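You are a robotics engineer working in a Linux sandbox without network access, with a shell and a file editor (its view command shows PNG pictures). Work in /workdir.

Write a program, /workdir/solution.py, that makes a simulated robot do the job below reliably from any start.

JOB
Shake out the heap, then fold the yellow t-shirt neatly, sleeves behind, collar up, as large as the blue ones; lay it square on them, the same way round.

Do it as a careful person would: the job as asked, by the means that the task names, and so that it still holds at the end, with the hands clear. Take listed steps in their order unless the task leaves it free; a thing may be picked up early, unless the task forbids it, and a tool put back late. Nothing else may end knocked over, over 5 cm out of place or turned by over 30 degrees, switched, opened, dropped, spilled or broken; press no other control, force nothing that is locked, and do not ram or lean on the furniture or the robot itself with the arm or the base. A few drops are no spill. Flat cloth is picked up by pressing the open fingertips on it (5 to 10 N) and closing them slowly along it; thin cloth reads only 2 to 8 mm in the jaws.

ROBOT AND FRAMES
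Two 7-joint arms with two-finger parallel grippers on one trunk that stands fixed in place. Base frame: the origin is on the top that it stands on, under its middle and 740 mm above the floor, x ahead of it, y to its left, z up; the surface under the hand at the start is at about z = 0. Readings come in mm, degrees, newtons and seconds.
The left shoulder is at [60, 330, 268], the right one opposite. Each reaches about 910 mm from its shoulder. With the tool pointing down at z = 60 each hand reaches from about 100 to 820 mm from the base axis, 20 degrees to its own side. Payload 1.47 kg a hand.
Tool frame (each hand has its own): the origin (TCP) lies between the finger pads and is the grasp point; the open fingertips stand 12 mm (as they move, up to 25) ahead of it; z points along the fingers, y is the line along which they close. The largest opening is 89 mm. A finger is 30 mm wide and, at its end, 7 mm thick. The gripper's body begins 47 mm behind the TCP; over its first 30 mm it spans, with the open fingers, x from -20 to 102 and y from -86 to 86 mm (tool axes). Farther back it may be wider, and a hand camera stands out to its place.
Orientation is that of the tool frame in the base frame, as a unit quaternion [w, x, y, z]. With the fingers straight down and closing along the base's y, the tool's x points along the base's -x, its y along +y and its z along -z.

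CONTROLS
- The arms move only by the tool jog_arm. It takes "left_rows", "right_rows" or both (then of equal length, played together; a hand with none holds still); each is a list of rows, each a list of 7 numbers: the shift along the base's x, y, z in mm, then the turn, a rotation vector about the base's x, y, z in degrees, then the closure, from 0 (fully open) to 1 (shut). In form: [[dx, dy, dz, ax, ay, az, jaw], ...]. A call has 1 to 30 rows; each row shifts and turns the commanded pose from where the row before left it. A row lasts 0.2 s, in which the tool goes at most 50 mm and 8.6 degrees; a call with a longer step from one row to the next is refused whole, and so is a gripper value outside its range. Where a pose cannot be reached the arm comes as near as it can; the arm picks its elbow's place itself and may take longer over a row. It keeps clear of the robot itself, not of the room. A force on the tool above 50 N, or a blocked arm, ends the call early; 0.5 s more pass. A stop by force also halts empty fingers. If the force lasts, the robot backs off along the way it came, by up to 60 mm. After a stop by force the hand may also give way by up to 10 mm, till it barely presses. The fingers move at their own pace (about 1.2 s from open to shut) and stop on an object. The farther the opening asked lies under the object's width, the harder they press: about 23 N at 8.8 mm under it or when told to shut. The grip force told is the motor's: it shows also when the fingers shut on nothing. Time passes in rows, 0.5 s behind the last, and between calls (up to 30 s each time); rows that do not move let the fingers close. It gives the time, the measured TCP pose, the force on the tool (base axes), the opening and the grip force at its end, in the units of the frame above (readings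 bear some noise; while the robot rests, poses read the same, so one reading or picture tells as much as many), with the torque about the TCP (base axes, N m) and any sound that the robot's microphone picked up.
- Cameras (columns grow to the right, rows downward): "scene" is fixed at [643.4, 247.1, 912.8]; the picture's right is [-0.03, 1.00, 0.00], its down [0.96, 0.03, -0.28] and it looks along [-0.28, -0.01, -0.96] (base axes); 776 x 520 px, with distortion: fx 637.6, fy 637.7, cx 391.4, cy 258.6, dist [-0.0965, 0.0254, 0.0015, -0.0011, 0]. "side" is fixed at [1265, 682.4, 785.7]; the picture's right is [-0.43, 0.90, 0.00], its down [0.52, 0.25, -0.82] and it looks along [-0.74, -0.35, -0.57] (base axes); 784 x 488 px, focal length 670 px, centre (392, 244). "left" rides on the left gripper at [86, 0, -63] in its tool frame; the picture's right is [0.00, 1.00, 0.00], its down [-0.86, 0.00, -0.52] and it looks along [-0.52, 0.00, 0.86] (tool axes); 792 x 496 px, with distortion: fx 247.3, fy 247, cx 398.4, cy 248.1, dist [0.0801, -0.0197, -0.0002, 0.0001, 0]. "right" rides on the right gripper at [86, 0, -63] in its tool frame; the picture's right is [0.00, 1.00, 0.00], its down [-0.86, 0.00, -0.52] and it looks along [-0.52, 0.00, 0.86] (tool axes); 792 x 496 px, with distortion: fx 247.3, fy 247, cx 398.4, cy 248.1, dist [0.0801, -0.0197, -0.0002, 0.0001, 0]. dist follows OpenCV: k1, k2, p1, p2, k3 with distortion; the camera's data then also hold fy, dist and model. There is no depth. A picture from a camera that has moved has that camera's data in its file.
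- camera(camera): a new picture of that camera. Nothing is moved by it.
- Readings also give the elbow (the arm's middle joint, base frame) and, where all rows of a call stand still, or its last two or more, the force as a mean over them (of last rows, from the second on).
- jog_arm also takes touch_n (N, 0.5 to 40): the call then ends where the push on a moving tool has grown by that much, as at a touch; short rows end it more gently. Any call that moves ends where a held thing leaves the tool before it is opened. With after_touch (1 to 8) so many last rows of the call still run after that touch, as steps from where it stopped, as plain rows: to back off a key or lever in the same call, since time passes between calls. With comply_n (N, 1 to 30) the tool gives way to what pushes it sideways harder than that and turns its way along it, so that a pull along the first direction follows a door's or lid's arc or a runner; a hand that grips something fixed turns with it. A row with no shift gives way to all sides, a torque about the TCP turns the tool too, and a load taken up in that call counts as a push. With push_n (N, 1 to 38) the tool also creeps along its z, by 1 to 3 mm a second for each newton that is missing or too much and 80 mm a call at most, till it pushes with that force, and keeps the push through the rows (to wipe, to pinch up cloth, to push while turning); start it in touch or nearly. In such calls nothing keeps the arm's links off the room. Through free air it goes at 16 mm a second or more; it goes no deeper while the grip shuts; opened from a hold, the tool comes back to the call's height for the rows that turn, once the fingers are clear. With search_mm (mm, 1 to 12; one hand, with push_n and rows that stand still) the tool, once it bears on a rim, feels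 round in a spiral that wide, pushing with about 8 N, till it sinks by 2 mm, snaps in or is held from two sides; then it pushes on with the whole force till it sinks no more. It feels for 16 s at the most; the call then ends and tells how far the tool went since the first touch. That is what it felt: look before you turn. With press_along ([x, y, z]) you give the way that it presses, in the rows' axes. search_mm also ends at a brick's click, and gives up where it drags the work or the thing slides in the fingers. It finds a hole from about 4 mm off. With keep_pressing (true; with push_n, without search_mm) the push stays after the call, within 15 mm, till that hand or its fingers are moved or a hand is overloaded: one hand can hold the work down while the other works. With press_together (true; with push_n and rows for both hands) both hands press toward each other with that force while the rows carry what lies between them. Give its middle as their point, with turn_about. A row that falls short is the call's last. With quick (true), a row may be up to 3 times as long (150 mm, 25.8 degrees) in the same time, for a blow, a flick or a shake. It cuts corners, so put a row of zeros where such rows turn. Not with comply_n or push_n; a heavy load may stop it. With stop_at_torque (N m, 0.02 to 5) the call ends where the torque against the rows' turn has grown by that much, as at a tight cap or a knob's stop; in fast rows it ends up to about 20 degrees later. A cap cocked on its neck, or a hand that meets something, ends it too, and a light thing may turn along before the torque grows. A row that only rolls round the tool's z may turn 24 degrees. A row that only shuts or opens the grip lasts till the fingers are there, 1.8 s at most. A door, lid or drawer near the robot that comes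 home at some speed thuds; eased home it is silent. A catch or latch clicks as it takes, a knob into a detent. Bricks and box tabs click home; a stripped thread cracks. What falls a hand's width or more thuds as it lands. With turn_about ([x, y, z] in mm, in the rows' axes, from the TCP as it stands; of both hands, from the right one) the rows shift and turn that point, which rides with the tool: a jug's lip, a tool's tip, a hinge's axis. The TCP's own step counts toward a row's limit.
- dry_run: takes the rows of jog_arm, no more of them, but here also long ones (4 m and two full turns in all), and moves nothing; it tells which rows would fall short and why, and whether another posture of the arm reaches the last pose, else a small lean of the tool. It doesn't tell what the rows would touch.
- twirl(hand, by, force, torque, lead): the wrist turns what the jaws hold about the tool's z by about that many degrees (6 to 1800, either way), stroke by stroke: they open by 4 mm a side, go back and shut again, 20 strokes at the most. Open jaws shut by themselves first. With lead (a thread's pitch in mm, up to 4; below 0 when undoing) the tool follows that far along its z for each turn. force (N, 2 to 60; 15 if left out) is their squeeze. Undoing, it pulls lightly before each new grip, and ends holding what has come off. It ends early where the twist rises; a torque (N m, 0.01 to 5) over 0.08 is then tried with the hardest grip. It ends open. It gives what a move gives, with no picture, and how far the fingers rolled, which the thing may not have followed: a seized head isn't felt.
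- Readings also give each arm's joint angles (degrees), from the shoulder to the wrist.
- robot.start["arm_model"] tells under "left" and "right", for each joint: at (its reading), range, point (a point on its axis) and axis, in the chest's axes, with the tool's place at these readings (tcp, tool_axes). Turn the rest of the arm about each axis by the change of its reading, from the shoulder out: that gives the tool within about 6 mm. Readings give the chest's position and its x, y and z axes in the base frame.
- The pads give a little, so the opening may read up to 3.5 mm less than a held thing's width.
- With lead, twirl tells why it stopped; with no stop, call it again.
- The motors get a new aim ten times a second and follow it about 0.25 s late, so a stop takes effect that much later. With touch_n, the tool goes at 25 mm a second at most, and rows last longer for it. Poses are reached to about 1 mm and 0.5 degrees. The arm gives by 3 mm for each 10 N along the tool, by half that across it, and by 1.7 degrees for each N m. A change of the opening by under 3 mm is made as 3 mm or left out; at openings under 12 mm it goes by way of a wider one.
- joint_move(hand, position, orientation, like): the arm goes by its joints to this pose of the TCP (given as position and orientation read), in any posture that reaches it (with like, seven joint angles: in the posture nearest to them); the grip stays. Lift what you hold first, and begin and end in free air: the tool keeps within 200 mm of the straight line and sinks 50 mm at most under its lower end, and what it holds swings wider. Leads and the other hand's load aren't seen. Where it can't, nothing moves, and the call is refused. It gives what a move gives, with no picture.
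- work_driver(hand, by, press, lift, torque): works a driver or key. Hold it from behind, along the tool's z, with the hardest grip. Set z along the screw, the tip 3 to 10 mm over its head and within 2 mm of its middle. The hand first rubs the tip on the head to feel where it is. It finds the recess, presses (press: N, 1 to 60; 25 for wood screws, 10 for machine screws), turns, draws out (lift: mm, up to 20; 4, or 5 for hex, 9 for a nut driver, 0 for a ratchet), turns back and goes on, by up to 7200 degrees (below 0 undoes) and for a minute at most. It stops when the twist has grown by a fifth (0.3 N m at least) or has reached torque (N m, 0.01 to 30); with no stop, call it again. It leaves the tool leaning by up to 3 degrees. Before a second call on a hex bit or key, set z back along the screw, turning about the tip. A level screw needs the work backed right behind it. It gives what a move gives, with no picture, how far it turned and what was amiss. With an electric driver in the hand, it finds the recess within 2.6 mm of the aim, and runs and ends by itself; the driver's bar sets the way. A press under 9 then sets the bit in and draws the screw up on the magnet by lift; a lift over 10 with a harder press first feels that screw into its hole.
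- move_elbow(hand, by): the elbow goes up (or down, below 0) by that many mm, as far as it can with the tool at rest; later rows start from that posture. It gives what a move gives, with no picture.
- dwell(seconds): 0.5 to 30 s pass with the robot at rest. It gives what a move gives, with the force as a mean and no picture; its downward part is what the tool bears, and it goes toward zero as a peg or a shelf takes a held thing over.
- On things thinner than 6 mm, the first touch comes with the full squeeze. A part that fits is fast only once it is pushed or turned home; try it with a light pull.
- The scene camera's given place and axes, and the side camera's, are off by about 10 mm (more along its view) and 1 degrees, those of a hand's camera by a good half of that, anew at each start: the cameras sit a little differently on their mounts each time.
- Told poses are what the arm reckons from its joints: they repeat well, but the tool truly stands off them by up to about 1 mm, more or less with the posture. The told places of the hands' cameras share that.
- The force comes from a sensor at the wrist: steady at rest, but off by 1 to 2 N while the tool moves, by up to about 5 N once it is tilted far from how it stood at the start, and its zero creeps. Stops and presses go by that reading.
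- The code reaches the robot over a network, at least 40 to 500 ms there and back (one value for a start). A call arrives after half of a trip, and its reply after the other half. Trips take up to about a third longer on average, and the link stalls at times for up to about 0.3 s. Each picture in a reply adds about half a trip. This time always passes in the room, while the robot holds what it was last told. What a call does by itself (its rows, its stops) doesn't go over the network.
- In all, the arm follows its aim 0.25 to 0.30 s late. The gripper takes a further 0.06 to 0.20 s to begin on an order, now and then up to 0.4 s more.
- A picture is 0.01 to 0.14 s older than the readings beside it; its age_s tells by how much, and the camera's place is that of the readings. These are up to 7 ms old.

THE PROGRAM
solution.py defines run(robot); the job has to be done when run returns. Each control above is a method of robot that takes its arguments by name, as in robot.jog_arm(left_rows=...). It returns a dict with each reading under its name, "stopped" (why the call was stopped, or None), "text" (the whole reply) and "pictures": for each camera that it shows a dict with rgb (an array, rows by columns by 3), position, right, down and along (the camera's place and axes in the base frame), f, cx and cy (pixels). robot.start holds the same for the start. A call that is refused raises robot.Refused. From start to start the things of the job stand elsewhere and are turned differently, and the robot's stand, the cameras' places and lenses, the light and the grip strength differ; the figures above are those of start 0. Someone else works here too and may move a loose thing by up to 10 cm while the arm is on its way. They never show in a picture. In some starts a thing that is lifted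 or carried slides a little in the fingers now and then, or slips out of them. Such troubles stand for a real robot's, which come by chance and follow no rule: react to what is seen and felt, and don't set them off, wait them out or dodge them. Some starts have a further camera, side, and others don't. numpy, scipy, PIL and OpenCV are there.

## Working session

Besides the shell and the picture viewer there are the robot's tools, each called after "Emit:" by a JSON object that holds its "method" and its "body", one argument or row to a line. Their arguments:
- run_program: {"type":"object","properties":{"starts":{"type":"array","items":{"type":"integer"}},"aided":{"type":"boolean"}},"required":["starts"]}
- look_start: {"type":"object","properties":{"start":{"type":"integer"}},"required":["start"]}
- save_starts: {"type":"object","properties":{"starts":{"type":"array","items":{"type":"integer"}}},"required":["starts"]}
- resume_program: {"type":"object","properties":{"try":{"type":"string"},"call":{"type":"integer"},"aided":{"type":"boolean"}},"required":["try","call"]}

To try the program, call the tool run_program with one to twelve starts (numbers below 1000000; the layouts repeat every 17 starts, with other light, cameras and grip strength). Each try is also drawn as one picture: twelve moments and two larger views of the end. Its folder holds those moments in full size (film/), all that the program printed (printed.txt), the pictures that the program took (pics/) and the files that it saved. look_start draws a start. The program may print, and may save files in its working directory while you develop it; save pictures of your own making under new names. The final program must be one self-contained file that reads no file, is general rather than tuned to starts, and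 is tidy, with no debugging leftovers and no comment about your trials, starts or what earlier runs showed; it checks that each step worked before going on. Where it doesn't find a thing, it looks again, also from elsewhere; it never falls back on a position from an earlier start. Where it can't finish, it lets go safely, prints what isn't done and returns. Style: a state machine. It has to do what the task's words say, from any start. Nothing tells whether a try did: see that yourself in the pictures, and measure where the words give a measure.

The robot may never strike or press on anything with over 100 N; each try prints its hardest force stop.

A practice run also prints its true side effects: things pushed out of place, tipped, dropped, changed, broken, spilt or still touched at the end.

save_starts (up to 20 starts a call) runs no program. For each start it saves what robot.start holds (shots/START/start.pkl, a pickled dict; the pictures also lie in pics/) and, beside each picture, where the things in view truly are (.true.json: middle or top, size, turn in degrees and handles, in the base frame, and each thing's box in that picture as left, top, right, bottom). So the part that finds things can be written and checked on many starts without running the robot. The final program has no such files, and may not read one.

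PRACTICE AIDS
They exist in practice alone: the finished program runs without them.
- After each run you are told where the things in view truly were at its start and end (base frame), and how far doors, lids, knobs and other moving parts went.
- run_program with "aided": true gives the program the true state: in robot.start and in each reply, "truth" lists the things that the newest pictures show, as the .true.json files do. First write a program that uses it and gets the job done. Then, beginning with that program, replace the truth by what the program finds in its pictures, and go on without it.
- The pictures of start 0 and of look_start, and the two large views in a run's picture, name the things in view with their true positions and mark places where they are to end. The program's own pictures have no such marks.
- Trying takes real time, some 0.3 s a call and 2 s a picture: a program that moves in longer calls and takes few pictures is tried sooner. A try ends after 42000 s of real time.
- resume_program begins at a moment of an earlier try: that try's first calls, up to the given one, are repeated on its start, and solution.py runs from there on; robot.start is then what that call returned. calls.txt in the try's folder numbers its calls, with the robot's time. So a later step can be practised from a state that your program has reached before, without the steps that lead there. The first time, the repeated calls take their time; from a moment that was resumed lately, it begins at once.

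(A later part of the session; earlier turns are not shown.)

```bash
cd /workdir; cat src/d_sight.py src/g_eyes.py
```

```text
# ---------------------------------------------------------------- seeing

FINGER_SPHERES = np.array([(0, side * y, z - TIP, r) for side in (-1, 1)
                           for y, z, r in ((49, 3, 15), (50, -14, 17), (54, -32, 21), (72, -48, 24))]
                          + [(0, 0, -110, 44)], float)
POLE_SPHERES = np.array([(*(np.array(a) + t * np.subtract(b, a)), radius + 8) for a, b, radius in POLE
                         for t in np.linspace(0, 1, int(norm(np.subtract(b, a)) / radius) + 2)])


def tints(rgb, blur=0.8):
    """Warmth (yellow against blue), redness (red against green) and brightness of each pixel."""
    smooth = cv2.GaussianBlur(rgb.astype(np.float32), (0, 0), blur) + 3
    red, green, blue = np.moveaxis(np.log(smooth), -1, 0)
    return (red + green) / 2 - blue, red - green, smooth.mean(2)


def yellowness(rgb):
    """Above 0 on the yellow shirt."""
    warmth, redness, brightness = tints(rgb)
    least = 0.54 - 0.14 * np.clip((35 - brightness) / 20, 0, 1)
    return np.minimum(warmth - least, np.minimum(redness + 0.05, 0.3 + 0.2 * warmth - redness) * 3)


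def blueness(rgb):
    """Above 0 on the blue shirts."""
    warmth, redness, _ = tints(rgb, 1.2)
    return np.minimum(-0.09 - warmth, -0.1 - redness)


def grey_warmth(warmth, redness, brightness):
    """The warmth of grey things in a picture: the colder of its two peaks, grey and wood."""
    usable = (brightness > 45) & (brightness < 235) & (redness > -0.2)
    counts, edges = np.histogram(warmth[usable], bins=120, range=(-0.4, 0.8))
    counts, levels = np.sqrt(ndi.gaussian_filter1d(counts.astype(float), 2.5)), (edges[1:] + edges[:-1]) / 2
    wood = ndi.maximum_filter1d(np.r_[counts[27:], np.zeros(27)], 11)
    score = (counts + 0.05 * counts.max()) * (wood + 0.25 * counts.max()) * np.exp(-((levels - 0.04) / 0.3) ** 2)
    return levels[score.argmax()]


def find_room(views, bases):
    """Fit the table's outline to the wood in the views; the walls are where no veined floor shows beyond it."""
    step = 6
    line = np.arange(-1410, 1411, step)
    cells = np.stack([*np.meshgrid(line, line, indexing="ij"), np.zeros((len(line),) * 2)], -1)
    wood, plain, veins = np.zeros((3,) + cells.shape[:2], np.float32)
    for view in views:
        warmth, redness, brightness = tints(view.rgb, 1.2)
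        warmth = warmth - grey_warmth(warmth, redness, brightness)
        telling = (brightness > 35) & (warmth > -0.2) & (warmth < 0.8) & (redness > -0.25)
        votes = np.where(telling, np.where(warmth > 0.135, 1, -1), 0).astype(np.float32)
        shade = np.log(view.rgb.mean(2, dtype=np.float32) + 5)
        grain = np.abs(cv2.GaussianBlur(shade, (0, 0), 1.5) - cv2.GaussianBlur(shade, (0, 0), 4))
        grain = cv2.medianBlur(np.clip(grain * 3000, 0, 255).astype(np.uint8), 31).astype(np.float32)
        pixels = view.project(cells)
        votes = cv2.remap(votes, pixels, None, cv2.INTER_NEAREST) * (norm(cells - view.position) < 3 * view.position[2])
        wood += votes > 0
        plain += votes < 0
        veins += (votes < 0) * cv2.remap(grain, pixels, None, cv2.INTER_NEAREST)
    score = np.where(wood > 0, 1, np.where(plain > 0, -0.6, 0)).astype(np.float32)
    fits = []
    for angle in np.arange(180.0):
        turned = cv2.warpAffine(score, cv2.getRotationMatrix2D((len(line) // 2,) * 2, -angle, 1), score.shape)
        inside = cv2.boxFilter(turned, -1, (int(TABLE_DEPTH / step), int(TABLE_LENGTH / step)),
                               normalize=False, borderType=cv2.BORDER_CONSTANT)
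        for base in bases:
            inside[np.abs(line - base @ heading(angle)) > TABLE_LENGTH / 2 - 30] = -1e8
            inside[:, np.abs(line - base @ heading(angle + 90)) > TABLE_DEPTH / 2 - 30] = -1e8
        i, j = np.unravel_index(inside.argmax(), inside.shape)
        fits.append((inside[i, j], angle, line[i], line[j]))
    _, angle, middle_u, middle_v = max(fits)
    u, v = cells @ heading(angle) - middle_u, cells @ heading(angle + 90) - middle_v
    known = (plain > 0) & (wood == 0)

    def floor_share(beyond, beside):
        strip = known & (beyond > 30) & (beyond < 300) & beside
        return (veins[strip] > 25 * plain[strip]).sum() / (50 + strip.sum())

    side = np.sign(sum(s * (floor_share(s * u - TABLE_LENGTH / 2, np.abs(v) < 300)
                            - floor_share(s * v - TABLE_DEPTH / 2, np.abs(u) < TABLE_LENGTH / 2)) for s in (1, -1))) or 1
    return Room(angle - 180 * (side < 0), side * middle_u + TABLE_LENGTH / 2, side * middle_v + TABLE_DEPTH / 2)


def unhidden(eye, points, spheres):
    """Whether each point can be seen from the eye past the spheres (x, y, z, radius). Eyes may be many."""
    rays = points - eye[..., None, :]
    length = norm(rays)[..., None]
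    centres = spheres[..., :3] - eye[..., None, :]
    along = rays @ np.swapaxes(centres, -1, -2) / length
    nearest = np.clip(along, 0, length)
    squares = (centres ** 2).sum(-1)[..., None, :] - 2 * along * nearest + nearest ** 2
    return (squares > spheres[..., None, :, 3] ** 2).all(-1)


def with_radii(centres, radii):
    return np.concatenate([centres, np.broadcast_to(radii[:, None], centres.shape[:-1] + (1,))], -1)


def own_blinds(centres, position, frame):
    """The spheres of an arm that can stand before its own hand camera."""
    fingers = position[..., None, :] + FINGER_SPHERES[:, :3] @ np.swapaxes(frame, -1, -2)
    return np.concatenate([with_radii(centres[..., :WRIST, :], RADII[:WRIST] + 10),
                           with_radii(fingers, FINGER_SPHERES[:, 3])], -2)


class Grid:
    """Level cells; columns run along the base's x, rows along its y."""

    def __init__(self, origin, step):
        self.origin, self.step = origin, step

    def index(self, points):
        return (np.asarray(points)[..., :2] - self.origin[:2]) / self.step

    def place(self, indices):
        indices = np.asarray(indices, float)
        return np.concatenate([self.origin[:2] + indices * self.step, 0 * indices[..., :1]], -1)

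    def at(self, values, points):
        column, row = np.moveaxis(self.index(points), -1, 0)
        found = ndi.map_coordinates(values, [np.ravel(row), np.ravel(column)], order=1, mode="nearest")
        return found.reshape(row.shape)


class Chart(Grid):
    """A square as seen from above, put together from views, the most trusted first.
    What it shows is taken to lie at a height over the table or, if draped, over the table and the pile."""

    def __init__(self, centre, half, views, room, height, draped=True, step=2.0):
        super().__init__(at_height(centre, height) - [half, half, 0], step)
        line = np.arange(int(2 * half / step) // 5 * 5) * step
        self.cells = self.origin + np.stack([*np.meshgrid(line, line), np.zeros((len(line),) * 2)], -1)
        self.cells[..., 2] += draped * room.ground(self.cells)
        self.near_table = room.on_table(self.cells) > -70
        self.source = np.full(self.cells.shape[:2], -1)
        self.layers = []
        coarse = self.cells[2::5, 2::5]
        for index, view in enumerate(views):
            pixels = view.project(self.cells)
            clear = unhidden(view.position, coarse.reshape(-1, 3), view.blinds).reshape(coarse.shape[:2])
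            if view.position[2] > SHELF_HEIGHT:
                for level in (SHELF_HEIGHT, min(SHELF_HEIGHT + 200, view.position[2])):
                    crossing = coarse + (view.position - coarse) * level / view.position[2]
                    clear &= crossing @ room.axes[1] < room.wall - SHELF_DEPTH - 15
            seen = np.kron(clear, np.ones((5, 5), bool))
            seen &= view.holds(pixels)
            self.source[seen & (self.source < 0)] = index
            self.layers.append((view, pixels))

    def merged(self, measure, unknown=-1):
        """A measure of the pictures, laid out on the chart."""
        layers = [cv2.remap(measure(view.rgb), pixels, None, cv2.INTER_LINEAR) for view, pixels in self.layers]
        merged = np.full_like(layers[0], unknown)
        for index, values in enumerate(layers):
            merged[self.source == index] = values[self.source == index]
        return merged

    def outline(self, colour, least=4000.0):
        """The outline of the largest patch of a colour, or None."""
        mask = largest_patch((self.merged(colour) > 0) & self.near_table)
        return Outline(self, mask) if mask.sum() * self.step ** 2 > least else None

    def hidden(self, points):
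        """Whether no view shows these points."""
        return self.at(np.pad(self.source[1:-1, 1:-1] < 0, 1, constant_values=True).astype(float), points) > 0


def largest_patch(mask):
    labels, count = ndi.label(ndi.binary_opening(mask, iterations=1))
    if not count:
        return np.zeros_like(mask)
    return ndi.binary_fill_holes(labels == np.bincount(labels.ravel())[1:].argmax() + 1)


class Outline:
    """The outline of a patch on a grid: its rim in steps of about 8 mm, with the way inward at each."""

    def __init__(self, grid, mask):
        self.grid, self.mask = grid, mask
        self.area = mask.sum() * grid.step ** 2
        inner, outer = (cv2.distanceTransform(m.astype(np.uint8), cv2.DIST_L2, 5) for m in (mask, ~mask))
        self.depth = (inner - outer - mask + 0.5) * grid.step
        stride = int(8 / grid.step)
        self.points = grid.place(np.argwhere(mask[::stride, ::stride])[:, ::-1] * stride)
        self.centre = self.points.mean(0)
        contour = max(cv2.findContours(mask.astype(np.uint8), cv2.RETR_EXTERNAL, cv2.CHAIN_APPROX_NONE)[0], key=len)
        line = ndi.gaussian_filter1d(grid.place(contour[::-1, 0]), 3.5 / grid.step, axis=0, mode="wrap")
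        line = np.r_[line, line[:1]]
        along = np.r_[0, np.cumsum(norm(np.diff(line, axis=0)))]
        steps = np.linspace(0, along[-1], max(int(along[-1] / 8), 8), endpoint=False)
        self.rim = np.stack([np.interp(steps, along, column) for column in line.T], 1)
        self.inward = np.cross(UP, unit(ndi.gaussian_filter1d(self.rim, 2.2, axis=0, order=1, mode="wrap")))

    def inside(self, points):
        """How far inside the outline the points lie."""
        return self.grid.at(self.depth, points)

    def extent(self, start, direction):
        """How far the patch reaches from a point in a direction."""
        steps = np.arange(0, 400.0)
        return np.max(steps[self.inside(start + steps[:, None] * direction) > 0], initial=0)

    def tip(self, near, outward):
        """The corner that points outward, near a point."""
        apart = norm(self.rim - at_height(near, 0))
        rim = self.rim[apart < max(60, apart.min() + 30)]
        out = rim @ outward
        middle = np.average(rim, 0, np.maximum(out - out.max() + 14, 0))
        return middle + outward * (out.max() - middle @ outward)

    def box(self, eye=None, height=0.0):
        """The rectangle along the patch's four edges. An eye beyond an edge also sees the flank under it."""
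        angle = cv2.minAreaRect(self.rim[:, :2].astype(np.float32))[2]
        for _ in range(3):
            frame, edges, slopes = Frame(self.centre, angle), [], []
            for outward in heading(angle + np.array([-90.0, 0, 90, 180])):
                out, along = (self.rim - frame.origin) @ outward, (self.rim - frame.origin) @ np.cross(UP, outward)
                on_edge = (out > 0) & (np.abs(along - (along.max() + along.min()) / 2) < 0.36 * np.ptp(along))
                edges.append(np.percentile(out[on_edge], 60))
                slopes.append(np.polyfit(along[on_edge], out[on_edge], 1)[0])
                if eye is not None:
                    edges[-1] -= max((eye - frame.origin) @ outward - edges[-1], 0) * height / eye[2]
            angle -= np.degrees(np.median(slopes))
        right, top, left, bottom = edges
        return Box(frame.at([(right - left) / 2, (top - bottom) / 2]), frame.angle, [right + left, top + bottom], height)

    def features(self):
        """The shape as seen from each point of the rim, in that point's own axes."""
        count = len(self.rim)
        axes = np.stack([self.inward, np.cross(self.inward, UP)], 1)
        steps = np.array([2, 4, 7, 12, 20, 34])
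        steps = np.r_[steps, -steps]
        neighbours = self.rim[(np.arange(count)[:, None] + steps) % count] - self.rim[:, None]
        neighbours = neighbours @ np.swapaxes(axes, 1, 2) / (4.0 * np.abs(steps)[:, None])
        radii = np.repeat([45.0, 95, 170, 270, 390], 9)
        fan = heading(np.outer([34, 30, 26, 20, 15], np.arange(-4, 5)).ravel())[:, :2] * radii[:, None]
        around = np.tanh(self.inside(self.rim[:, None] + fan @ axes) / (0.3 * radii))
        middle = (axes @ (self.centre - self.rim)[..., None])[..., 0] / 120
        whole = np.tile([self.area / 4e4 - 2.7, count / 50 - 3.5], (count, 1))
        return np.c_[neighbours.reshape(count, -1), around, middle, whole].astype(np.float32)


def drawn(corners):
    """The outline of a polygon."""
    grid = Grid(corners.min(0) - 40, 2.0)
    mask = np.zeros(grid.index(corners.max(0) + 40).astype(int)[::-1], np.uint8)
    return Outline(grid, cv2.fillPoly(mask, [grid.index(corners).round().astype(np.int32)], 1) > 0)


# The right half of the flat shirt's outline, from the middle of the hem.
HEM, ARMPIT, CUFF, SLEEVE_TIP = (170, 0), (170, 265), (206, 260), (262, 340)
SHOULDER_TIP, NECK_SIDE, NAPE = (149, 427), (54, 473), (0, 462)
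LENGTH = NECK_SIDE[1]


def pattern(folds=None):
    """Points round the flat shirt. Folds tell for each side (1, -1) that is folded in how far out the fold lies."""
    pieces = []
    for side in (1, -1):
        corners = [HEM, ARMPIT, CUFF, SLEEVE_TIP, SHOULDER_TIP]
        if folds and side in folds:
            corners = [(folds[side], 0), (folds[side], np.interp(folds[side], *zip(NECK_SIDE, SHOULDER_TIP)))]
        corners = np.array([(0, 0), *corners, NECK_SIDE, NAPE])[::side] * [side, 1]
        pieces += [np.linspace(a, b, int(norm(b - a) / 15) + 1, endpoint=False) for a, b in zip(corners, corners[1:])]
    return np.concatenate(pieces)


def fit_pattern(outline, points, guesses):
    """The frame near one of the guesses in which the points lie best on the outline."""
    def depths(pose):
        return np.r_[outline.inside(Frame([pose[0], pose[1], 0], pose[2] / 3).at(points)), 0.3 * (pose - first)]

    fits = []
    for guess in guesses:
        pose = first = np.r_[guess.origin[:2], 3 * guess.angle]
        for scale in (40, 7):
            fit = least_squares(depths, pose, loss="cauchy", f_scale=scale, max_nfev=25,
                                jac=lambda p: np.stack([depths(p + d) - depths(p - d) for d in np.eye(3)], 1) / 2)
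            pose = fit.x
        fits.append((fit.cost, pose))
    pose = min(fits, key=lambda fit: fit[0])[1]
    return Frame([pose[0], pose[1], 0], pose[2] / 3)


def find_collar(views, frame, neck, height, play=24):
    """Look for the dark band of the front neckline under a point of the frame. Gives its contrast and its shift."""
    arc = np.radians(np.arange(-60, 61, 6.0))
    normal = np.stack([np.sin(arc), -np.cos(arc)], 1)
    shifts = np.stack(np.meshgrid(*[np.arange(-play, play + 1, 2.0)] * 2), -1).reshape(-1, 2)
    best = (0.0, np.zeros(2))
    for view in views:
        probes = frame.at(neck + 70 * normal[::4]) + height * UP
        pixels = view.project(probes)
        if not (unhidden(view.position, probes, view.blinds).all() and view.holds(pixels).all()):
            continue
        shade = np.log(cv2.GaussianBlur(view.rgb.mean(2, dtype=np.float32), (0, 0), 1.1) + 5)
        for radius in (50, 58, 66):
            rings = [np.add(neck, [0, radius - 64]) + shifts[:, None] + (radius + d) * normal for d in (-11, 0, 11)]
            inner, band, outer = (cv2.remap(shade, view.project(frame.at(ring) + height * UP), None, cv2.INTER_LINEAR)
                                  for ring in rings)
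            contrast = np.clip(np.minimum(inner, outer) - band, -0.1, 0.12).mean(1)
            best = max(best, (contrast.max(), shifts[contrast.argmax()]), key=lambda found: found[0])
    return best


# ---------------------------------------------------------------- finding the things

PILE_HEIGHT = 41.0
ROUNDING = np.array([5.0, 11.0])    # its rounded edges make the pile look so much smaller than it is
COLLAR_CONTRAST = 0.06


def ring(centre, radius):
    """Points on a disc."""
    return at_height(centre, 0) + heading(137.5 * np.arange(60)) * radius * np.sqrt(np.linspace(0, 1, 60))[:, None]


class Eyes:
    """Finds the shirt and the pile, and looks again from elsewhere where they do not show in full."""

    def __init__(self, handler):
        self.handler, self.room = handler, handler.room
        self.first_sight = None     # the pile and its outline as they were found, and the postures that they were seen from

    def search(self, colour, least, name):
        """Look over the table, part by part, till a patch of this colour shows. Gives points on it."""
        room = self.room
        middle = (room.end - TABLE_LENGTH / 2) * room.axes[0] + (room.wall - TABLE_DEPTH / 2) * room.axes[1]
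        views, looks = [self.handler.view(camera) for camera in ("scene", *HANDS)], 0
        for _ in range(10):
            chart = Chart(middle, 840, views, room, 20, step=4)
            outline = chart.outline(colour, least)
            if outline:
                return outline.points
            cells, unseen = chart.cells[::12, ::12], chart.source[::12, ::12] < 0
            on_table = room.on_table(cells) > 20
            near = norm(cells[on_table][:, None] - cells[on_table]) < 280
            part = near[(near @ ((unseen[on_table] + 0.1) * 0.1 ** looks)).argmax()]
            looks = looks + part
            views = self.handler.survey(cells[on_table][part])[:2] + views[:7]
        raise Unfinished(f"{name} cannot be found")

    def hidden_rim(self, chart, outline):
        beyond = outline.rim - 12 * outline.inward
        return beyond[chart.hidden(beyond) & (self.handler.free(beyond, 500, 500) > 0)]

    def shirt(self, points, height, views=None):
        """The shirt's outline and the views that show it. It is looked for at the points first, or in these views."""
        earlier = []
        for attempt in range(5):
            views = views or self.handler.survey(points)
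            chart = Chart(points.mean(0), 540, views[:2] + earlier + views[2:], self.room, height)
            outline = chart.outline(yellowness, 6000)
            if outline is None:
                points, views = self.search(yellowness, 5000, "the yellow shirt"), None
                continue
            hidden, astray = self.hidden_rim(chart, outline), norm(outline.centre - at_height(points.mean(0), 0)) > 140
            if attempt >= 2 or not (astray or len(hidden) > 4):
                return outline, views[:2] + earlier
            points = np.r_[outline.points[::len(outline.points) // 60], hidden[::len(hidden) // 25 + 1]]
            earlier, views = views[:2] + earlier, None
        raise Trouble("the yellow shirt does not show from near")

    def pile_chart(self, views, centre):
        return Chart(centre, 330, views, self.room, PILE_HEIGHT - 4, draped=False)

    def find_pile(self):
        """Measure the pile. The dark band of its neckline tells which way round it lies."""
        centre, sights = self.search(blueness, 12000, "the pile of blue shirts").mean(0), []
        for _ in range(6):
            views = self.handler.survey(ring(centre, 190))
            chart = self.pile_chart(views, centre)
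            outline = chart.outline(blueness, 12000)
            if outline is None:
                centre = self.search(blueness, 12000, "the pile of blue shirts").mean(0)
                continue
            box = outline.box(views[0].position, PILE_HEIGHT)
            facings = [box.facing(box.angle + turn) for turn in (0, 90, 180, 270)]
            contrasts = np.array([find_collar(views, pile, (0, pile.size[1] / 2), PILE_HEIGHT)[0] for pile in facings])
            doubt = (max(0.04 - np.diff(np.sort(contrasts))[-1], 0) * 100
                     + (chart.at(chart.source, outline.rim - 12 * outline.inward) != 0).mean() * 10
                     + max(0.92 - outline.area / box.size.prod(), 0) * 20 + norm(outline.centre - centre) / 150)
            sights.append((doubt, facings[contrasts.argmax()], outline, self.handler.stance))
            centre = outline.centre
            if doubt < 0.2 + 0.3 * len(sights):
                break
        if not sights:
            raise Trouble("the pile does not show from near")
        self.first_sight = min(sights, key=lambda sight: sight[0])[1:]
        self.room.pile = self.first_sight[0]

    def follow_pile(self):
        """Look at the pile again from where it was first seen; it has moved as its bare edges have. Gives the views."""
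        (first, outline, stance), pile = self.first_sight, self.room.pile
        views = self.handler.views_from(stance)
        chart = self.pile_chart(views[:1], pile.origin)
        blue = ndi.binary_opening(chart.merged(blueness) > 0) & chart.near_table
        covered = (chart.merged(yellowness) > 0) | (chart.source < 0)
        both = ndi.binary_fill_holes(ndi.binary_closing(blue | covered, iterations=3))
        bare = chart.cells[blue & ~ndi.binary_erosion(both) & ~ndi.binary_dilation(covered, iterations=3)][::4]
        if len(bare) > 10:
            fit = fit_pattern(outline, pile.local(bare), [first])
            self.room.pile = Box(pile.at(fit.local(first.origin)), pile.angle + first.angle - fit.angle, pile.size, pile.height)
        return views

    def aim(self, hand, grip, outline, height):
        """How far the cloth lies off its outline round a grip, as the hand sees it from just above.
        Where the outline does not fit, as on a high heap, the cloth must at least end near the fingers."""
        chart = Chart(grip.middle, 85, [self.handler.view(hand)], self.room, height, step=1.5)
        yellow = np.sign(chart.merged(yellowness, 0))
        near = (chart.source >= 0) & (np.abs(outline.inside(chart.cells)) < 32)
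        cells, signs = chart.cells[near][::2], yellow[near][::2]
        weights = np.exp(-(norm((cells - grip.middle)[:, :2]) / 60) ** 2)
        line = np.arange(-18, 19, 1.5)
        shifts = np.stack(np.meshgrid(line, line, [0.0]), -1).reshape(-1, 3)
        wrong = np.clip(0.5 - signs * outline.inside(cells - shifts[:, None]) / 4, 0, 1) @ weights / (weights.sum() + 1)
        best = (wrong + norm(shifts) / 1500).argmin()
        if wrong[best] < 0.16:
            return shifts[best]
        across = chart.at(yellow, grip.held + np.outer(np.arange(0, 90, 6), grip.outward))
        if across[0] < 0 or across.min() > 0:
            raise Trouble("the shirt does not lie as it was seen")
        return 0 * UP

    def face(self, frame):
        """Look at the open shirt's neck: 1 where its back is up, -1 where the front neckline shows."""
        views = self.handler.survey(ring(frame.at((0, LENGTH - 40)), 90))
        return -1 if find_collar(views[:2], frame, (0, LENGTH), 5)[0] > COLLAR_CONTRAST else 1


# ---------------------------------------------------------------- judging how the shirt lies

class Spread:
    """How well the shirt is spread out, by its outline. Its face is 1 with the back up, -1 with the front up
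    and 0 where that cannot be told."""

    def __init__(self, outline, slack):
        self.area, self.frame, self.open, self.flat, self.face = outline.area, None, False, False, 0
        if outline.area < 120000:
            return
        points = pattern()
        guesses = [Frame(outline.centre - 0.52 * LENGTH * heading(angle), angle) for angle in range(0, 360, 30)]
        self.frame = frame = fit_pattern(outline, points, guesses)
        depths, (out, up) = outline.inside(frame.at(points)), np.abs(points).T
        trunk = (out < 120) | ((up > 55) & (up < 245))
        self.open = np.percentile(np.abs(depths[trunk]), 85) < 25
        seen = frame.local(outline.rim)
        self.flaws = [np.abs(depths[trunk]).max() / 20,
                      max(-seen[:, 1].min(), seen[:, 1].max() - LENGTH) / 18,
                      (SLEEVE_TIP[0] - min(seen[:, 0].max(), -seen[:, 0].min())) / 55,
                      -depths[up < 60].min() / 45,
                      (170000 - outline.area) / 18000]
        self.flat = max(self.flaws) < slack


def packet_flaws(outline, views, packet, size, height):
    """What keeps the folded shirt from being neat; each is over 1 where it will not do."""
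    contrast, shift = find_collar(views, packet, (0, packet.size[1] / 2), height, 30)
    return {"size": np.abs(packet.size - size).max() / 19,
            "sticking out": packet.outside(outline.rim).max() / 14,
            "corners": -outline.inside(packet.corners()).min() / 40,
            "collar": max(COLLAR_CONTRAST / 2 / max(contrast, 1e-3), abs(shift[0]) / 27)}
```

```bash
cd /workdir; cat src/e_moves.py
```

```text
# ---------------------------------------------------------------- moving the hands

PINCH_FORCE, TAUT = 5.0, 3.0
GIVE = 12.0                 # the hands come this much nearer again once the cloth is taut
HANDLING = 12.0             # the cost of having to take the shirt once more
DEPTH = 11.0                # how far inside an edge the middle of the jaws is set
HOVER = 105.0
STEEPEST = 54.0             # the most that the tool may lean in a pinch


class Reach:
    """A coarse table of how hard it is for a hand to be at a place, with its best lean."""
    LEVELS = np.array([5, 140, 280, 420, 560, 700])
    LINE = np.arange(-960, 961, 40.0)

    def __init__(self, planner, hand):
        arm = planner.arms[hand]
        self.base = arm.base
        cells = np.stack(np.meshgrid(self.LINE, self.LINE, self.LEVELS, indexing="ij"), -1)
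        near = (norm(cells[..., :2]) < 960) & (planner.room.on_table(cells + arm.base) > -330)
        away = cells[near]
        costs = np.full(len(away), 40.0)
        for extra, swivel in ((0, 0), (25, 0), (-25, 0), (0, 0.6), (0, -0.6), (0, 1.1), (0, -1.1)):
            hard = (costs > 2) & (norm(away) < (850 if swivel else 1200))
            low, around = away[hard, 2] < 100, bearing(away[hard])
            lean = np.minimum(easy_lean(away[hard]) + extra, np.where(low, STEEPEST, 90))
            q, miss = arm.postures(away[hard] + arm.base, tool_down(around, lean, around), swivel)
            strain = planner.strain(hand, q, miss, planner.columns[other(hand)])
            costs[hard] = np.minimum(costs[hard], strain + (lean / np.where(low, 25, 70)) ** 2 + 2 * swivel ** 2)
        self.costs = np.full(near.shape, 40.0)
        self.costs[near] = np.minimum(costs + (np.maximum(240 - norm(away[:, :2]), 0) / 55) ** 2, 40)

    def cost(self, points):
        x, y, z = np.moveaxis(points - self.base, -1, 0)
        index = [(x - self.LINE[0]) / 40, (y - self.LINE[0]) / 40, np.interp(z, self.LEVELS, range(len(self.LEVELS)))]
        return ndi.map_coordinates(self.costs, np.reshape(index, (3, -1)), order=1, mode="nearest").reshape(x.shape)

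    def path_cost(self, paths):
        """The worst cost along paths (..., stages, 3); the arm cannot sweep through the pole."""
        away = paths - self.base
        beside, beyond = away @ np.cross(UP, -self.base) > 0, away @ unit(-self.base) > norm(self.base) - 40
        swept = (beside[..., 1:] != beside[..., :-1]) & (beyond[..., 1:] | beyond[..., :-1])
        return self.cost(paths).max(-1) + 40 * swept.any(-1)

    def bones(self, points):
        """Roughly where the arm is, from the upper arm to the gripper, with its hand at these points."""
        away, shoulder = points - self.base, self.base + 268 * UP
        lean = np.radians(easy_lean(away))[..., None]
        back = np.cos(lean) * UP - np.sin(lean) * unit(away * [1, 1, 0])
        wrist = points + 272 * back
        span = wrist - shoulder
        rise = np.sqrt(np.maximum(345 ** 2 - norm(span) ** 2 / 4, 0))[..., None]
        elbow = shoulder + 0.46 * span + rise * unit(UP - unit(span) * unit(span)[..., 2:])
        return np.stack([(shoulder + elbow) / 2, elbow, (2 * elbow + wrist) / 3, (elbow + 2 * wrist) / 3, wrist,
                         points + 170 * back, points + 70 * back], -2)


class Grip:
    """A grasp of an edge with all its layers: one finger stands on the cloth and stays there,
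    the other is set down beside the cloth and sweeps the edge against the first."""

    def __init__(self, edge, outward, depth=DEPTH, play=15.0):
        self.outward, self.opening, self.play = unit(at_height(outward, 0)), 2 * depth + 12, play
        self.middle = edge - depth * self.outward
        self.held = self.middle - 0.4 * self.opening * self.outward

    def yaws(self, base):
        """The tool's yaws that close the jaws across the edge, the easier first. A tool that has to lean
        far must close across its lean instead, so that both fingers touch."""
        radial = bearing(self.held - base)
        turn = wrap(2 * (bearing(self.outward) + 90 - radial)) / 2
        allowed = np.interp(easy_lean(self.middle - base), [3, 15, 35], [90, 45, 12])
        if allowed < 90:
            return [radial + np.clip(turn, -allowed, allowed)]
        return [radial + turn, radial + turn - np.copysign(180, turn)]

    def keys(self, yaw, base):
        pitch = min(22 + easy_lean(self.middle - base), STEEPEST)
        lean = -6 * (self.outward @ heading(yaw + 90)) * heading(yaw + 90)
        return [Key(self.middle + UP * HOVER, yaw, (12, pitch + 10, self.play + 10), lean),
                Key(self.middle, yaw, (0, pitch, self.play), lean)]


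def lean_apart(keys):
    """Where two hands come close, point their fingers toward each other so that the wrists have room."""
    for rank, pair in enumerate(zip(*keys.values()) if len(keys) == 2 else ()):
        for key, partner in (pair, pair[::-1]):
            toward = (partner.position - key.position) * [1, 1, 0]
            lean = np.clip((230 - norm(toward)) / 5, 0, 18) * unit(toward)
            key.lean = key.lean + ((lean @ heading(key.yaw)) * heading(key.yaw) if rank == 1 else lean)
    return keys


class Handler:
    """Moves the hands about, looks with them, pinches cloth and lets it go."""

    def __init__(self, body, room):
        self.body, self.room = body, room
        self.planner = Planner(body.arms, room)
        self.rng = self.planner.rng
        self.reach = {hand: Reach(self.planner, hand) for hand in HANDS}
        self.bases = {hand: arm.base for hand, arm in body.arms.items()}
        self.stance = None      # the postures of the last look

    def free(self, points, over_edge=0.0, over_pile=0.0):
        """How far the points lie from the walls and the robot's feet, and from the table's edges and the pile,
        which they may overlap by so much."""
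        gaps = [norm(points[..., :2] - post[:2]) - post[2] - 12 for post in self.planner.posts[:3]]
        return np.minimum.reduce(gaps + [self.room.from_walls(points), self.room.on_table(points) + over_edge,
                                         self.room.pile.outside(points) + over_pile])

    def footing(self, points):
        """How far the points lie from where the fingers find nothing level to press on."""
        return np.minimum(self.free(points, 0, 500), np.abs(self.room.pile.outside(points)))

    def pair_cost(self, left, right):
        """How hard it is for the two hands to go along these paths (..., stages, 3) without the arms meeting."""
        cost = np.array(self.reach["left"].path_cost(left) + self.reach["right"].path_cost(right))
        near = cost < 40
        left, right = self.reach["left"].bones(left[near]), self.reach["right"].bones(right[near])
        cost[near] += (np.maximum(175 - sphere_gaps(left, 0, right, 0).min((1, 2)), 0) / 20) ** 2
        return cost

    # ---- going about with empty hands

    def steps(self, goals):
        """Joint moves that bring the hands to these postures in turn; where they block each other, one steps aside."""
        body, planner = self.body, self.planner

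        def orders():
            yield list(goals.items())
            yield list(goals.items())[::-1]
            for hand in HANDS * 3:
                busy = np.linspace(body.posture(other(hand)), goals[other(hand)], 9)
                refuge = self.aside(hand, busy, False)
                if refuge is not None:
                    yield [(hand, refuge), (other(hand), goals[other(hand)]), (hand, goals[hand])]
            for hand, last in zip(HANDS * 4, np.repeat(HANDS * 2, 2)):
                yield [*((arm, planner.tucked(arm)) for arm in (hand, other(hand))),
                       *((arm, goals[arm]) for arm in (other(last), last))]

        for order in orders():
            stands = {hand: body.posture(hand) for hand in HANDS}
            steps = []
            for hand, goal in order:
                if np.abs(goal - stands[hand]).max() < 0.02:
                    continue
                others = body.arms[other(hand)].spheres(stands[other(hand)][None])[0]
                clear = planner.clearance(hand, goal[None], others)[0] > 4
                route = planner.route(hand, stands[hand], goal, others, HOVER) if clear else None
                if route is None:
                    break
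                steps += [(hand, posture) for posture in route]
                stands[hand] = goal
            else:
                return steps
        raise Trouble("there is no free way for the arms")

    def travel(self, goals):
        """Bring empty hands to these postures, planning anew where an arm comes out otherwise than asked."""
        goals = {**{hand: self.body.posture(hand) for hand in HANDS}, **goals}
        for _ in range(4):
            for hand, posture in self.steps(goals):
                self.body.swing(hand, posture)
                arrived = posture is goals[hand] or np.array_equal(posture, goals[hand])
                if arrived:
                    goals[hand] = self.body.posture(hand)
                if np.abs(self.body.posture(hand) - posture).max() > 0.2:
                    break
            else:
                return
        raise Trouble("the arms do not take the postures asked")

    def resting(self, hand, count):
        """Postures in which an empty hand may wait, its present one first, and their misses."""
        arm, rng = self.body.arms[hand], self.rng
        around = rng.uniform(-150, 150, count)
        places = arm.base + heading(around) * rng.uniform(220, 500, (count, 1)) + UP * rng.uniform(180, 310, (count, 1))
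        q, miss = arm.postures(places, tool_down(around + rng.uniform(-60, 60, count)), rng.normal(0, 0.3, count))
        miss += 99 * ~arm.plain(q)
        q[0], miss[0] = self.body.posture(hand), 0
        return q, miss

    def aside(self, hand, postures, carrying=True):
        """A posture for an idle hand, clear of the other arm in these postures and of what hangs from it; or None."""
        arm, now = self.body.arms[hand], self.body.posture(hand)
        q, miss = self.resting(hand, 250)
        busy = self.body.arms[other(hand)].spheres(postures)[:, 4:]
        cloth = np.array([at_height(p, z) for p in busy[:, -1] for z in np.arange(0, p[2], 130)])
        centres = arm.spheres(q)[:, 4:]
        gap = sphere_gaps(centres, RADII[4:], busy.reshape(-1, 3), np.tile(RADII[4:], len(busy))).min(1)
        brush = sphere_gaps(centres, RADII[4:], cloth, 0).min(1) if carrying else np.inf
        strain = self.planner.strain(hand, q, miss)
        cost = strain + (np.maximum(70 - gap, 0) / 20) ** 2 + (np.maximum(150 - brush, 0) / 50) ** 2 + self.effort(now, q)
        cost[0] -= 1
        best = cost.argmin()
        return q[best] if gap[best] > 20 and strain[best] < 10 else None

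    @staticmethod
    def effort(start, goals):
        """How far the postures are from the start; swinging the whole arm round counts most, above all past the pole."""
        past_pole = (goals[..., 0] + 0.7 * goals[..., 2] > 1.85) != (start[0] + 0.7 * start[2] > 1.85)
        return 0.5 * np.abs(goals - start).max(-1) + 0.8 * (goals[..., 0] - start[0]) ** 2 + 4 * past_pole

    def lookout(self, hand, points, weights, others, watcher=None):
        """A posture in which the hand's camera sees the most of the points, from as steeply above as can be."""
        arm, count = self.body.arms[hand], 260
        middle = np.average(points, 0, weights + 1e-6)
        size = np.clip(norm(points - middle).max(), 170, 330)
        eyes = middle + self.rng.normal(size=(count, 3)) * [130, 130, 0]
        eyes += (arm.base - middle) * self.rng.uniform(0, 0.7, (count, 1)) ** 2
        eyes[:, 2] = size * self.rng.uniform(1.15, 1.9, count).clip(260 / size, 600 / size)
        level = tool_down(bearing(eyes - arm.base) + self.rng.uniform(-130, 130, count))
        aim = unit(middle + self.rng.normal(size=(count, 3)) * [40, 40, 0] - eyes)
        pivot = np.cross(level @ unit([-0.33, 0, 0.94]), aim)
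        frames = spin(unit(pivot) * np.arcsin(norm(pivot))[:, None]) @ level
        places = eyes - frames @ CAMERA_PLACE
        q, miss = arm.postures(places, frames, self.rng.normal(0, 0.3, count))
        miss += 99 * ~arm.plain(q)
        if watcher is not None:
            # The second arm may as well stay where it is, or step aside, if it cannot see more.
            q[:40], miss[:40] = self.resting(hand, 40)
            places[:40], frames[:40] = arm.pose(q[:40])
            eyes = places + frames @ CAMERA_PLACE
        centres = arm.spheres(q)
        local = (points - eyes[:, None]) @ frames @ CAMERA_AXES.T
        seen = (np.abs(local[..., 0]) < 1.35 * local[..., 2]) & (np.abs(local[..., 1]) < 0.9 * local[..., 2])
        seen &= unhidden(eyes, points, own_blinds(centres, places, frames))
        seen &= unhidden(eyes, points, np.r_[POLE_SPHERES, with_radii(others, RADII + 12)])
        steep = np.abs(unit(eyes[:, None] - points)[..., 2])
        strain = self.planner.strain(hand, q, miss, others)
        cost = (strain + 100 * (strain > 5) + 0.5 * self.effort(self.body.posture(hand), q)
                + 12 * np.average(1 - seen * steep ** 1.5, 1, weights + 1e-6) + 30 * (places[:, 2] < 175))
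        if watcher is not None:
            eye, watched = watcher
            cost += 25 * (~unhidden(np.tile(eye, (count, 1)), watched, with_radii(centres, RADII + 20))).mean(1)
        best = cost.argmin()
        return cost[best], q[best], eyes[best], seen[best]

    def view(self, camera):
        """A new picture, with the spheres that may hide things in it."""
        view = self.body.look(camera)
        view.blinds = np.concatenate([POLE_SPHERES] + [
            own_blinds(self.body.spheres(hand), *self.body.pose(hand)) if hand == camera
            else with_radii(self.body.spheres(hand), RADII + 14) for hand in HANDS])
        return view

    def survey(self, points):
        """Views of the points from both hands and from the scene camera, the best first."""
        points = points[self.rng.permutation(len(points))[:90]]
        ones = np.ones(len(points))
        for _ in range(5):
            found = {hand: self.lookout(hand, points, ones, self.planner.columns[other(hand)]) for hand in HANDS}
            first = min(HANDS, key=lambda hand: found[hand][0])
            _, posture, eye, seen = found[first]
            others = self.body.arms[first].spheres(posture[None])[0]
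            cost, second = self.lookout(other(first), points, ones + 5 * ~seen, others, (eye, points))[:2]
            if cost < 100:
                return self.views_from({other(first): second, first: posture})
        raise Trouble("the hands find no place to look from")

    def views_from(self, stance):
        """The views with the arms in these postures; that of the arm named last comes first."""
        self.travel(stance)
        self.stance = stance
        return [self.view(camera) for camera in (*reversed(stance), "scene")]

    # ---- pinching and carrying

    def hands_for(self, grips):
        """Ways to give one grip or two to the hands: the easier first, with its cost."""
        places = np.array([[grip.middle] for grip in grips])
        if len(grips) == 1:
            ways = [(self.reach[hand].path_cost(places[0]), {hand: grips[0]}) for hand in HANDS]
        else:
            ways = zip(self.pair_cost(places, places[::-1]), (dict(zip(HANDS, grips)), dict(zip(HANDS, grips[::-1]))))
        return sorted((way for way in ways if way[0] < 38), key=lambda way: way[0])

    def plan(self, grips, *designs):
        """The best course that begins with these grips, or None.
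        A design gives the keys after the pinch from a hand's name and its yaw there."""
        drafts = []
        for design, *yaws in itertools.product(designs, *(grip.yaws(self.bases[hand]) for hand, grip in grips.items())):
            keys = {hand: grips[hand].keys(yaw, self.bases[hand]) + design(hand, yaw) for hand, yaw in zip(grips, yaws)}
            drafts.append(Course(self.planner, lean_apart(keys)).draft())
        drafts.sort(key=lambda course: course.cost)
        for done, course in enumerate(drafts[:3], 1):
            if course.polish().strain < 3 * done:
                break
        best = min(drafts, key=lambda course: course.cost + 1e6 * (course.strain > 10))
        if best.strain > 10:
            return None
        best.grips = grips
        self.planner.known[len(best.play)].append(best.settled)
        return best

    def approach(self, course):
        """Bring the hands to the course's first key, and an idle one out of the way."""
        goals = {hand: postures[0] for hand, postures in course.postures.items()}
        if len(goals) == 1:
            hand, = goals
            goals = {other(hand): self.aside(other(hand), course.postures[hand]), **goals}
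            if goals[other(hand)] is None:
                raise Trouble("there is no place for the idle arm")
        self.travel(goals)
        self.check_course(course, 0)

    def go_on(self, course, key):
        return course.go_on(key, {hand: self.body.posture(hand) for hand in course.hands})

    def check_course(self, course, key):
        if not self.go_on(course, key):
            raise Trouble("the arms cannot go on from the postures they took")

    def pinch(self, course):
        """Come down to the course's second key, press lightly and shut the jaws."""
        grips = course.grips
        down, openings = course.poses(1), {hand: grip.opening for hand, grip in grips.items()}
        near = {hand: (place + (sag(frame, openings[hand]) - sag(frame, 8.0)) * UP, frame)
                for hand, (place, frame) in down.items()}
        above = {hand: (place + 25 * UP, frame) for hand, (place, frame) in near.items()}
        Rows(self.body, grips).to(above, 150, openings, 3).to(near, 125).play()
        inward = {hand: frame[:, 1] * (frame[:, 1] @ (grips[hand].held - grips[hand].middle)) * [1, 1, 0]
                  for hand, (_, frame) in down.items()}
        Rows(self.body, grips).rest(3).by(inward, opening=0.0).play(push_n=PINCH_FORCE, press_along=[0, 0, -1])

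    def holding(self, least=1.0):
        """The hands that have at least so much cloth between shut jaws."""
        return [hand for hand in HANDS if self.body.opening[hand] < 1 and self.body.width(hand) > least]

    def carry(self, course, stages, speeds, homeward=False):
        """Go through stages of the course. If the cloth slips from one hand, the other lays it down all the same:
        at the course's end or, if homeward, where it was taken."""
        held = self.holding()
        try:
            Rows(self.body, course.hands).along(course, stages, speeds).play()
            if self.holding() != held:
                raise Slip("the cloth is no longer in the jaws")
        except Slip:
            if self.holding():
                hand = course.hands[0]
                key = int(min(stages, key=lambda stage: norm(course.poses(stage)[hand][0] - self.body.pose(hand)[0])))
                rest = range(key, 1, -1) if homeward else range(key, course.count - 2)
                Rows(self.body, course.hands).along(course, rest, 300).play()
                self.let_go(course, *((0.8, 0) if homeward else ()))
            raise

    def stretch(self, course, key):
        """Move the hands apart to a key's span, or till the cloth is taut, and narrow the rest of the course by as much.
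        If the arms cannot go on so close together, one of them lets go."""
        wanted, rows = course.poses(key), Rows(self.body, HANDS)
        line = wanted["left"][0] - wanted["right"][0]
        ends = {hand: wanted[hand][0] + unit(line) * side * GIVE / 2 for hand, side in zip(HANDS, (1, -1))}
        rows.by({hand: ends[hand] - self.body.pose(hand)[0] for hand in HANDS}, 50).play(touch_n=TAUT)
        short = norm(line) + GIVE - norm(self.body.pose("left")[0] - self.body.pose("right")[0])
        planned, settled = dict(course.places), course.settled
        for hand in HANDS:
            course.places[hand] = planned[hand] + unit(planned[other(hand)] - planned[hand]) * short / 2
        if not self.go_on(course, key):
            Rows(self.body, [min(HANDS, key=self.body.width)]).by(0 * UP, opening=40.0).play()
            course.places, course.settled = planned, settled
            Rows(self.body, HANDS).along(course, [key], 200).play()
            self.check_course(course, key)

    def let_go(self, course, *stages):
        """Open a little, stroke the pinched cloth flat on the way to the last key but one, and leave by the last."""
        stroke, leave = (course.poses(stage) for stage in stages or (course.count - 2, course.count - 1))
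        gap = max(self.body.width(hand) for hand in course.hands) + 20
        rise = {hand: (sag(frame, gap + 6) - sag(frame, 0) + 0.5) * UP for hand, (_, frame) in stroke.items()}
        (Rows(self.body, course.hands).by(rise, opening=gap, least=2)
         .to({hand: (place + rise[hand], frame) for hand, (place, frame) in stroke.items()}, 120)
         .to(leave, 250, WIDEST).play())

    def let_go_anywhere(self):
        """After a trouble: lower what hangs from the hands, open them and rise clear of the table."""
        body = self.body
        busy = [hand for hand in HANDS if body.opening[hand] < WIDEST - 5 or body.pose(hand)[0][2] < HOVER - 15]
        if not busy:
            return
        heights = {hand: body.pose(hand)[0][2] for hand in busy}
        down = {hand: self.vertical(hand, min(HOVER - heights[hand], 0) * bool(self.holding())) + UP for hand in busy}
        Rows(body, busy).by(down).by(2 * UP, opening={hand: max(body.opening[hand], 40) for hand in busy}, least=3).play()
        up = {hand: self.vertical(hand, max(HOVER + 20 - body.pose(hand)[0][2], 0)) + UP for hand in busy}
        Rows(body, busy).by(up, 150).by(2 * UP, opening=WIDEST, least=2).play()

    def vertical(self, hand, wanted):
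        """As much of a shift straight up or down as the arm has room for."""
        arm, others, q = self.body.arms[hand], self.body.spheres(other(hand)), self.body.posture(hand)[None]
        (place, frame), reached = arm.pose(q), 0.0
        allowed = max(self.planner.strain(hand, q, np.zeros(1), others)[0] + 2, 12)
        for shift in np.linspace(0, wanted, 9)[1:]:
            q, miss = arm.follow(q, place + shift * UP, frame, 3)
            if self.planner.strain(hand, q, miss, others)[0] > allowed:
                break
            reached = shift
        return reached * UP
```

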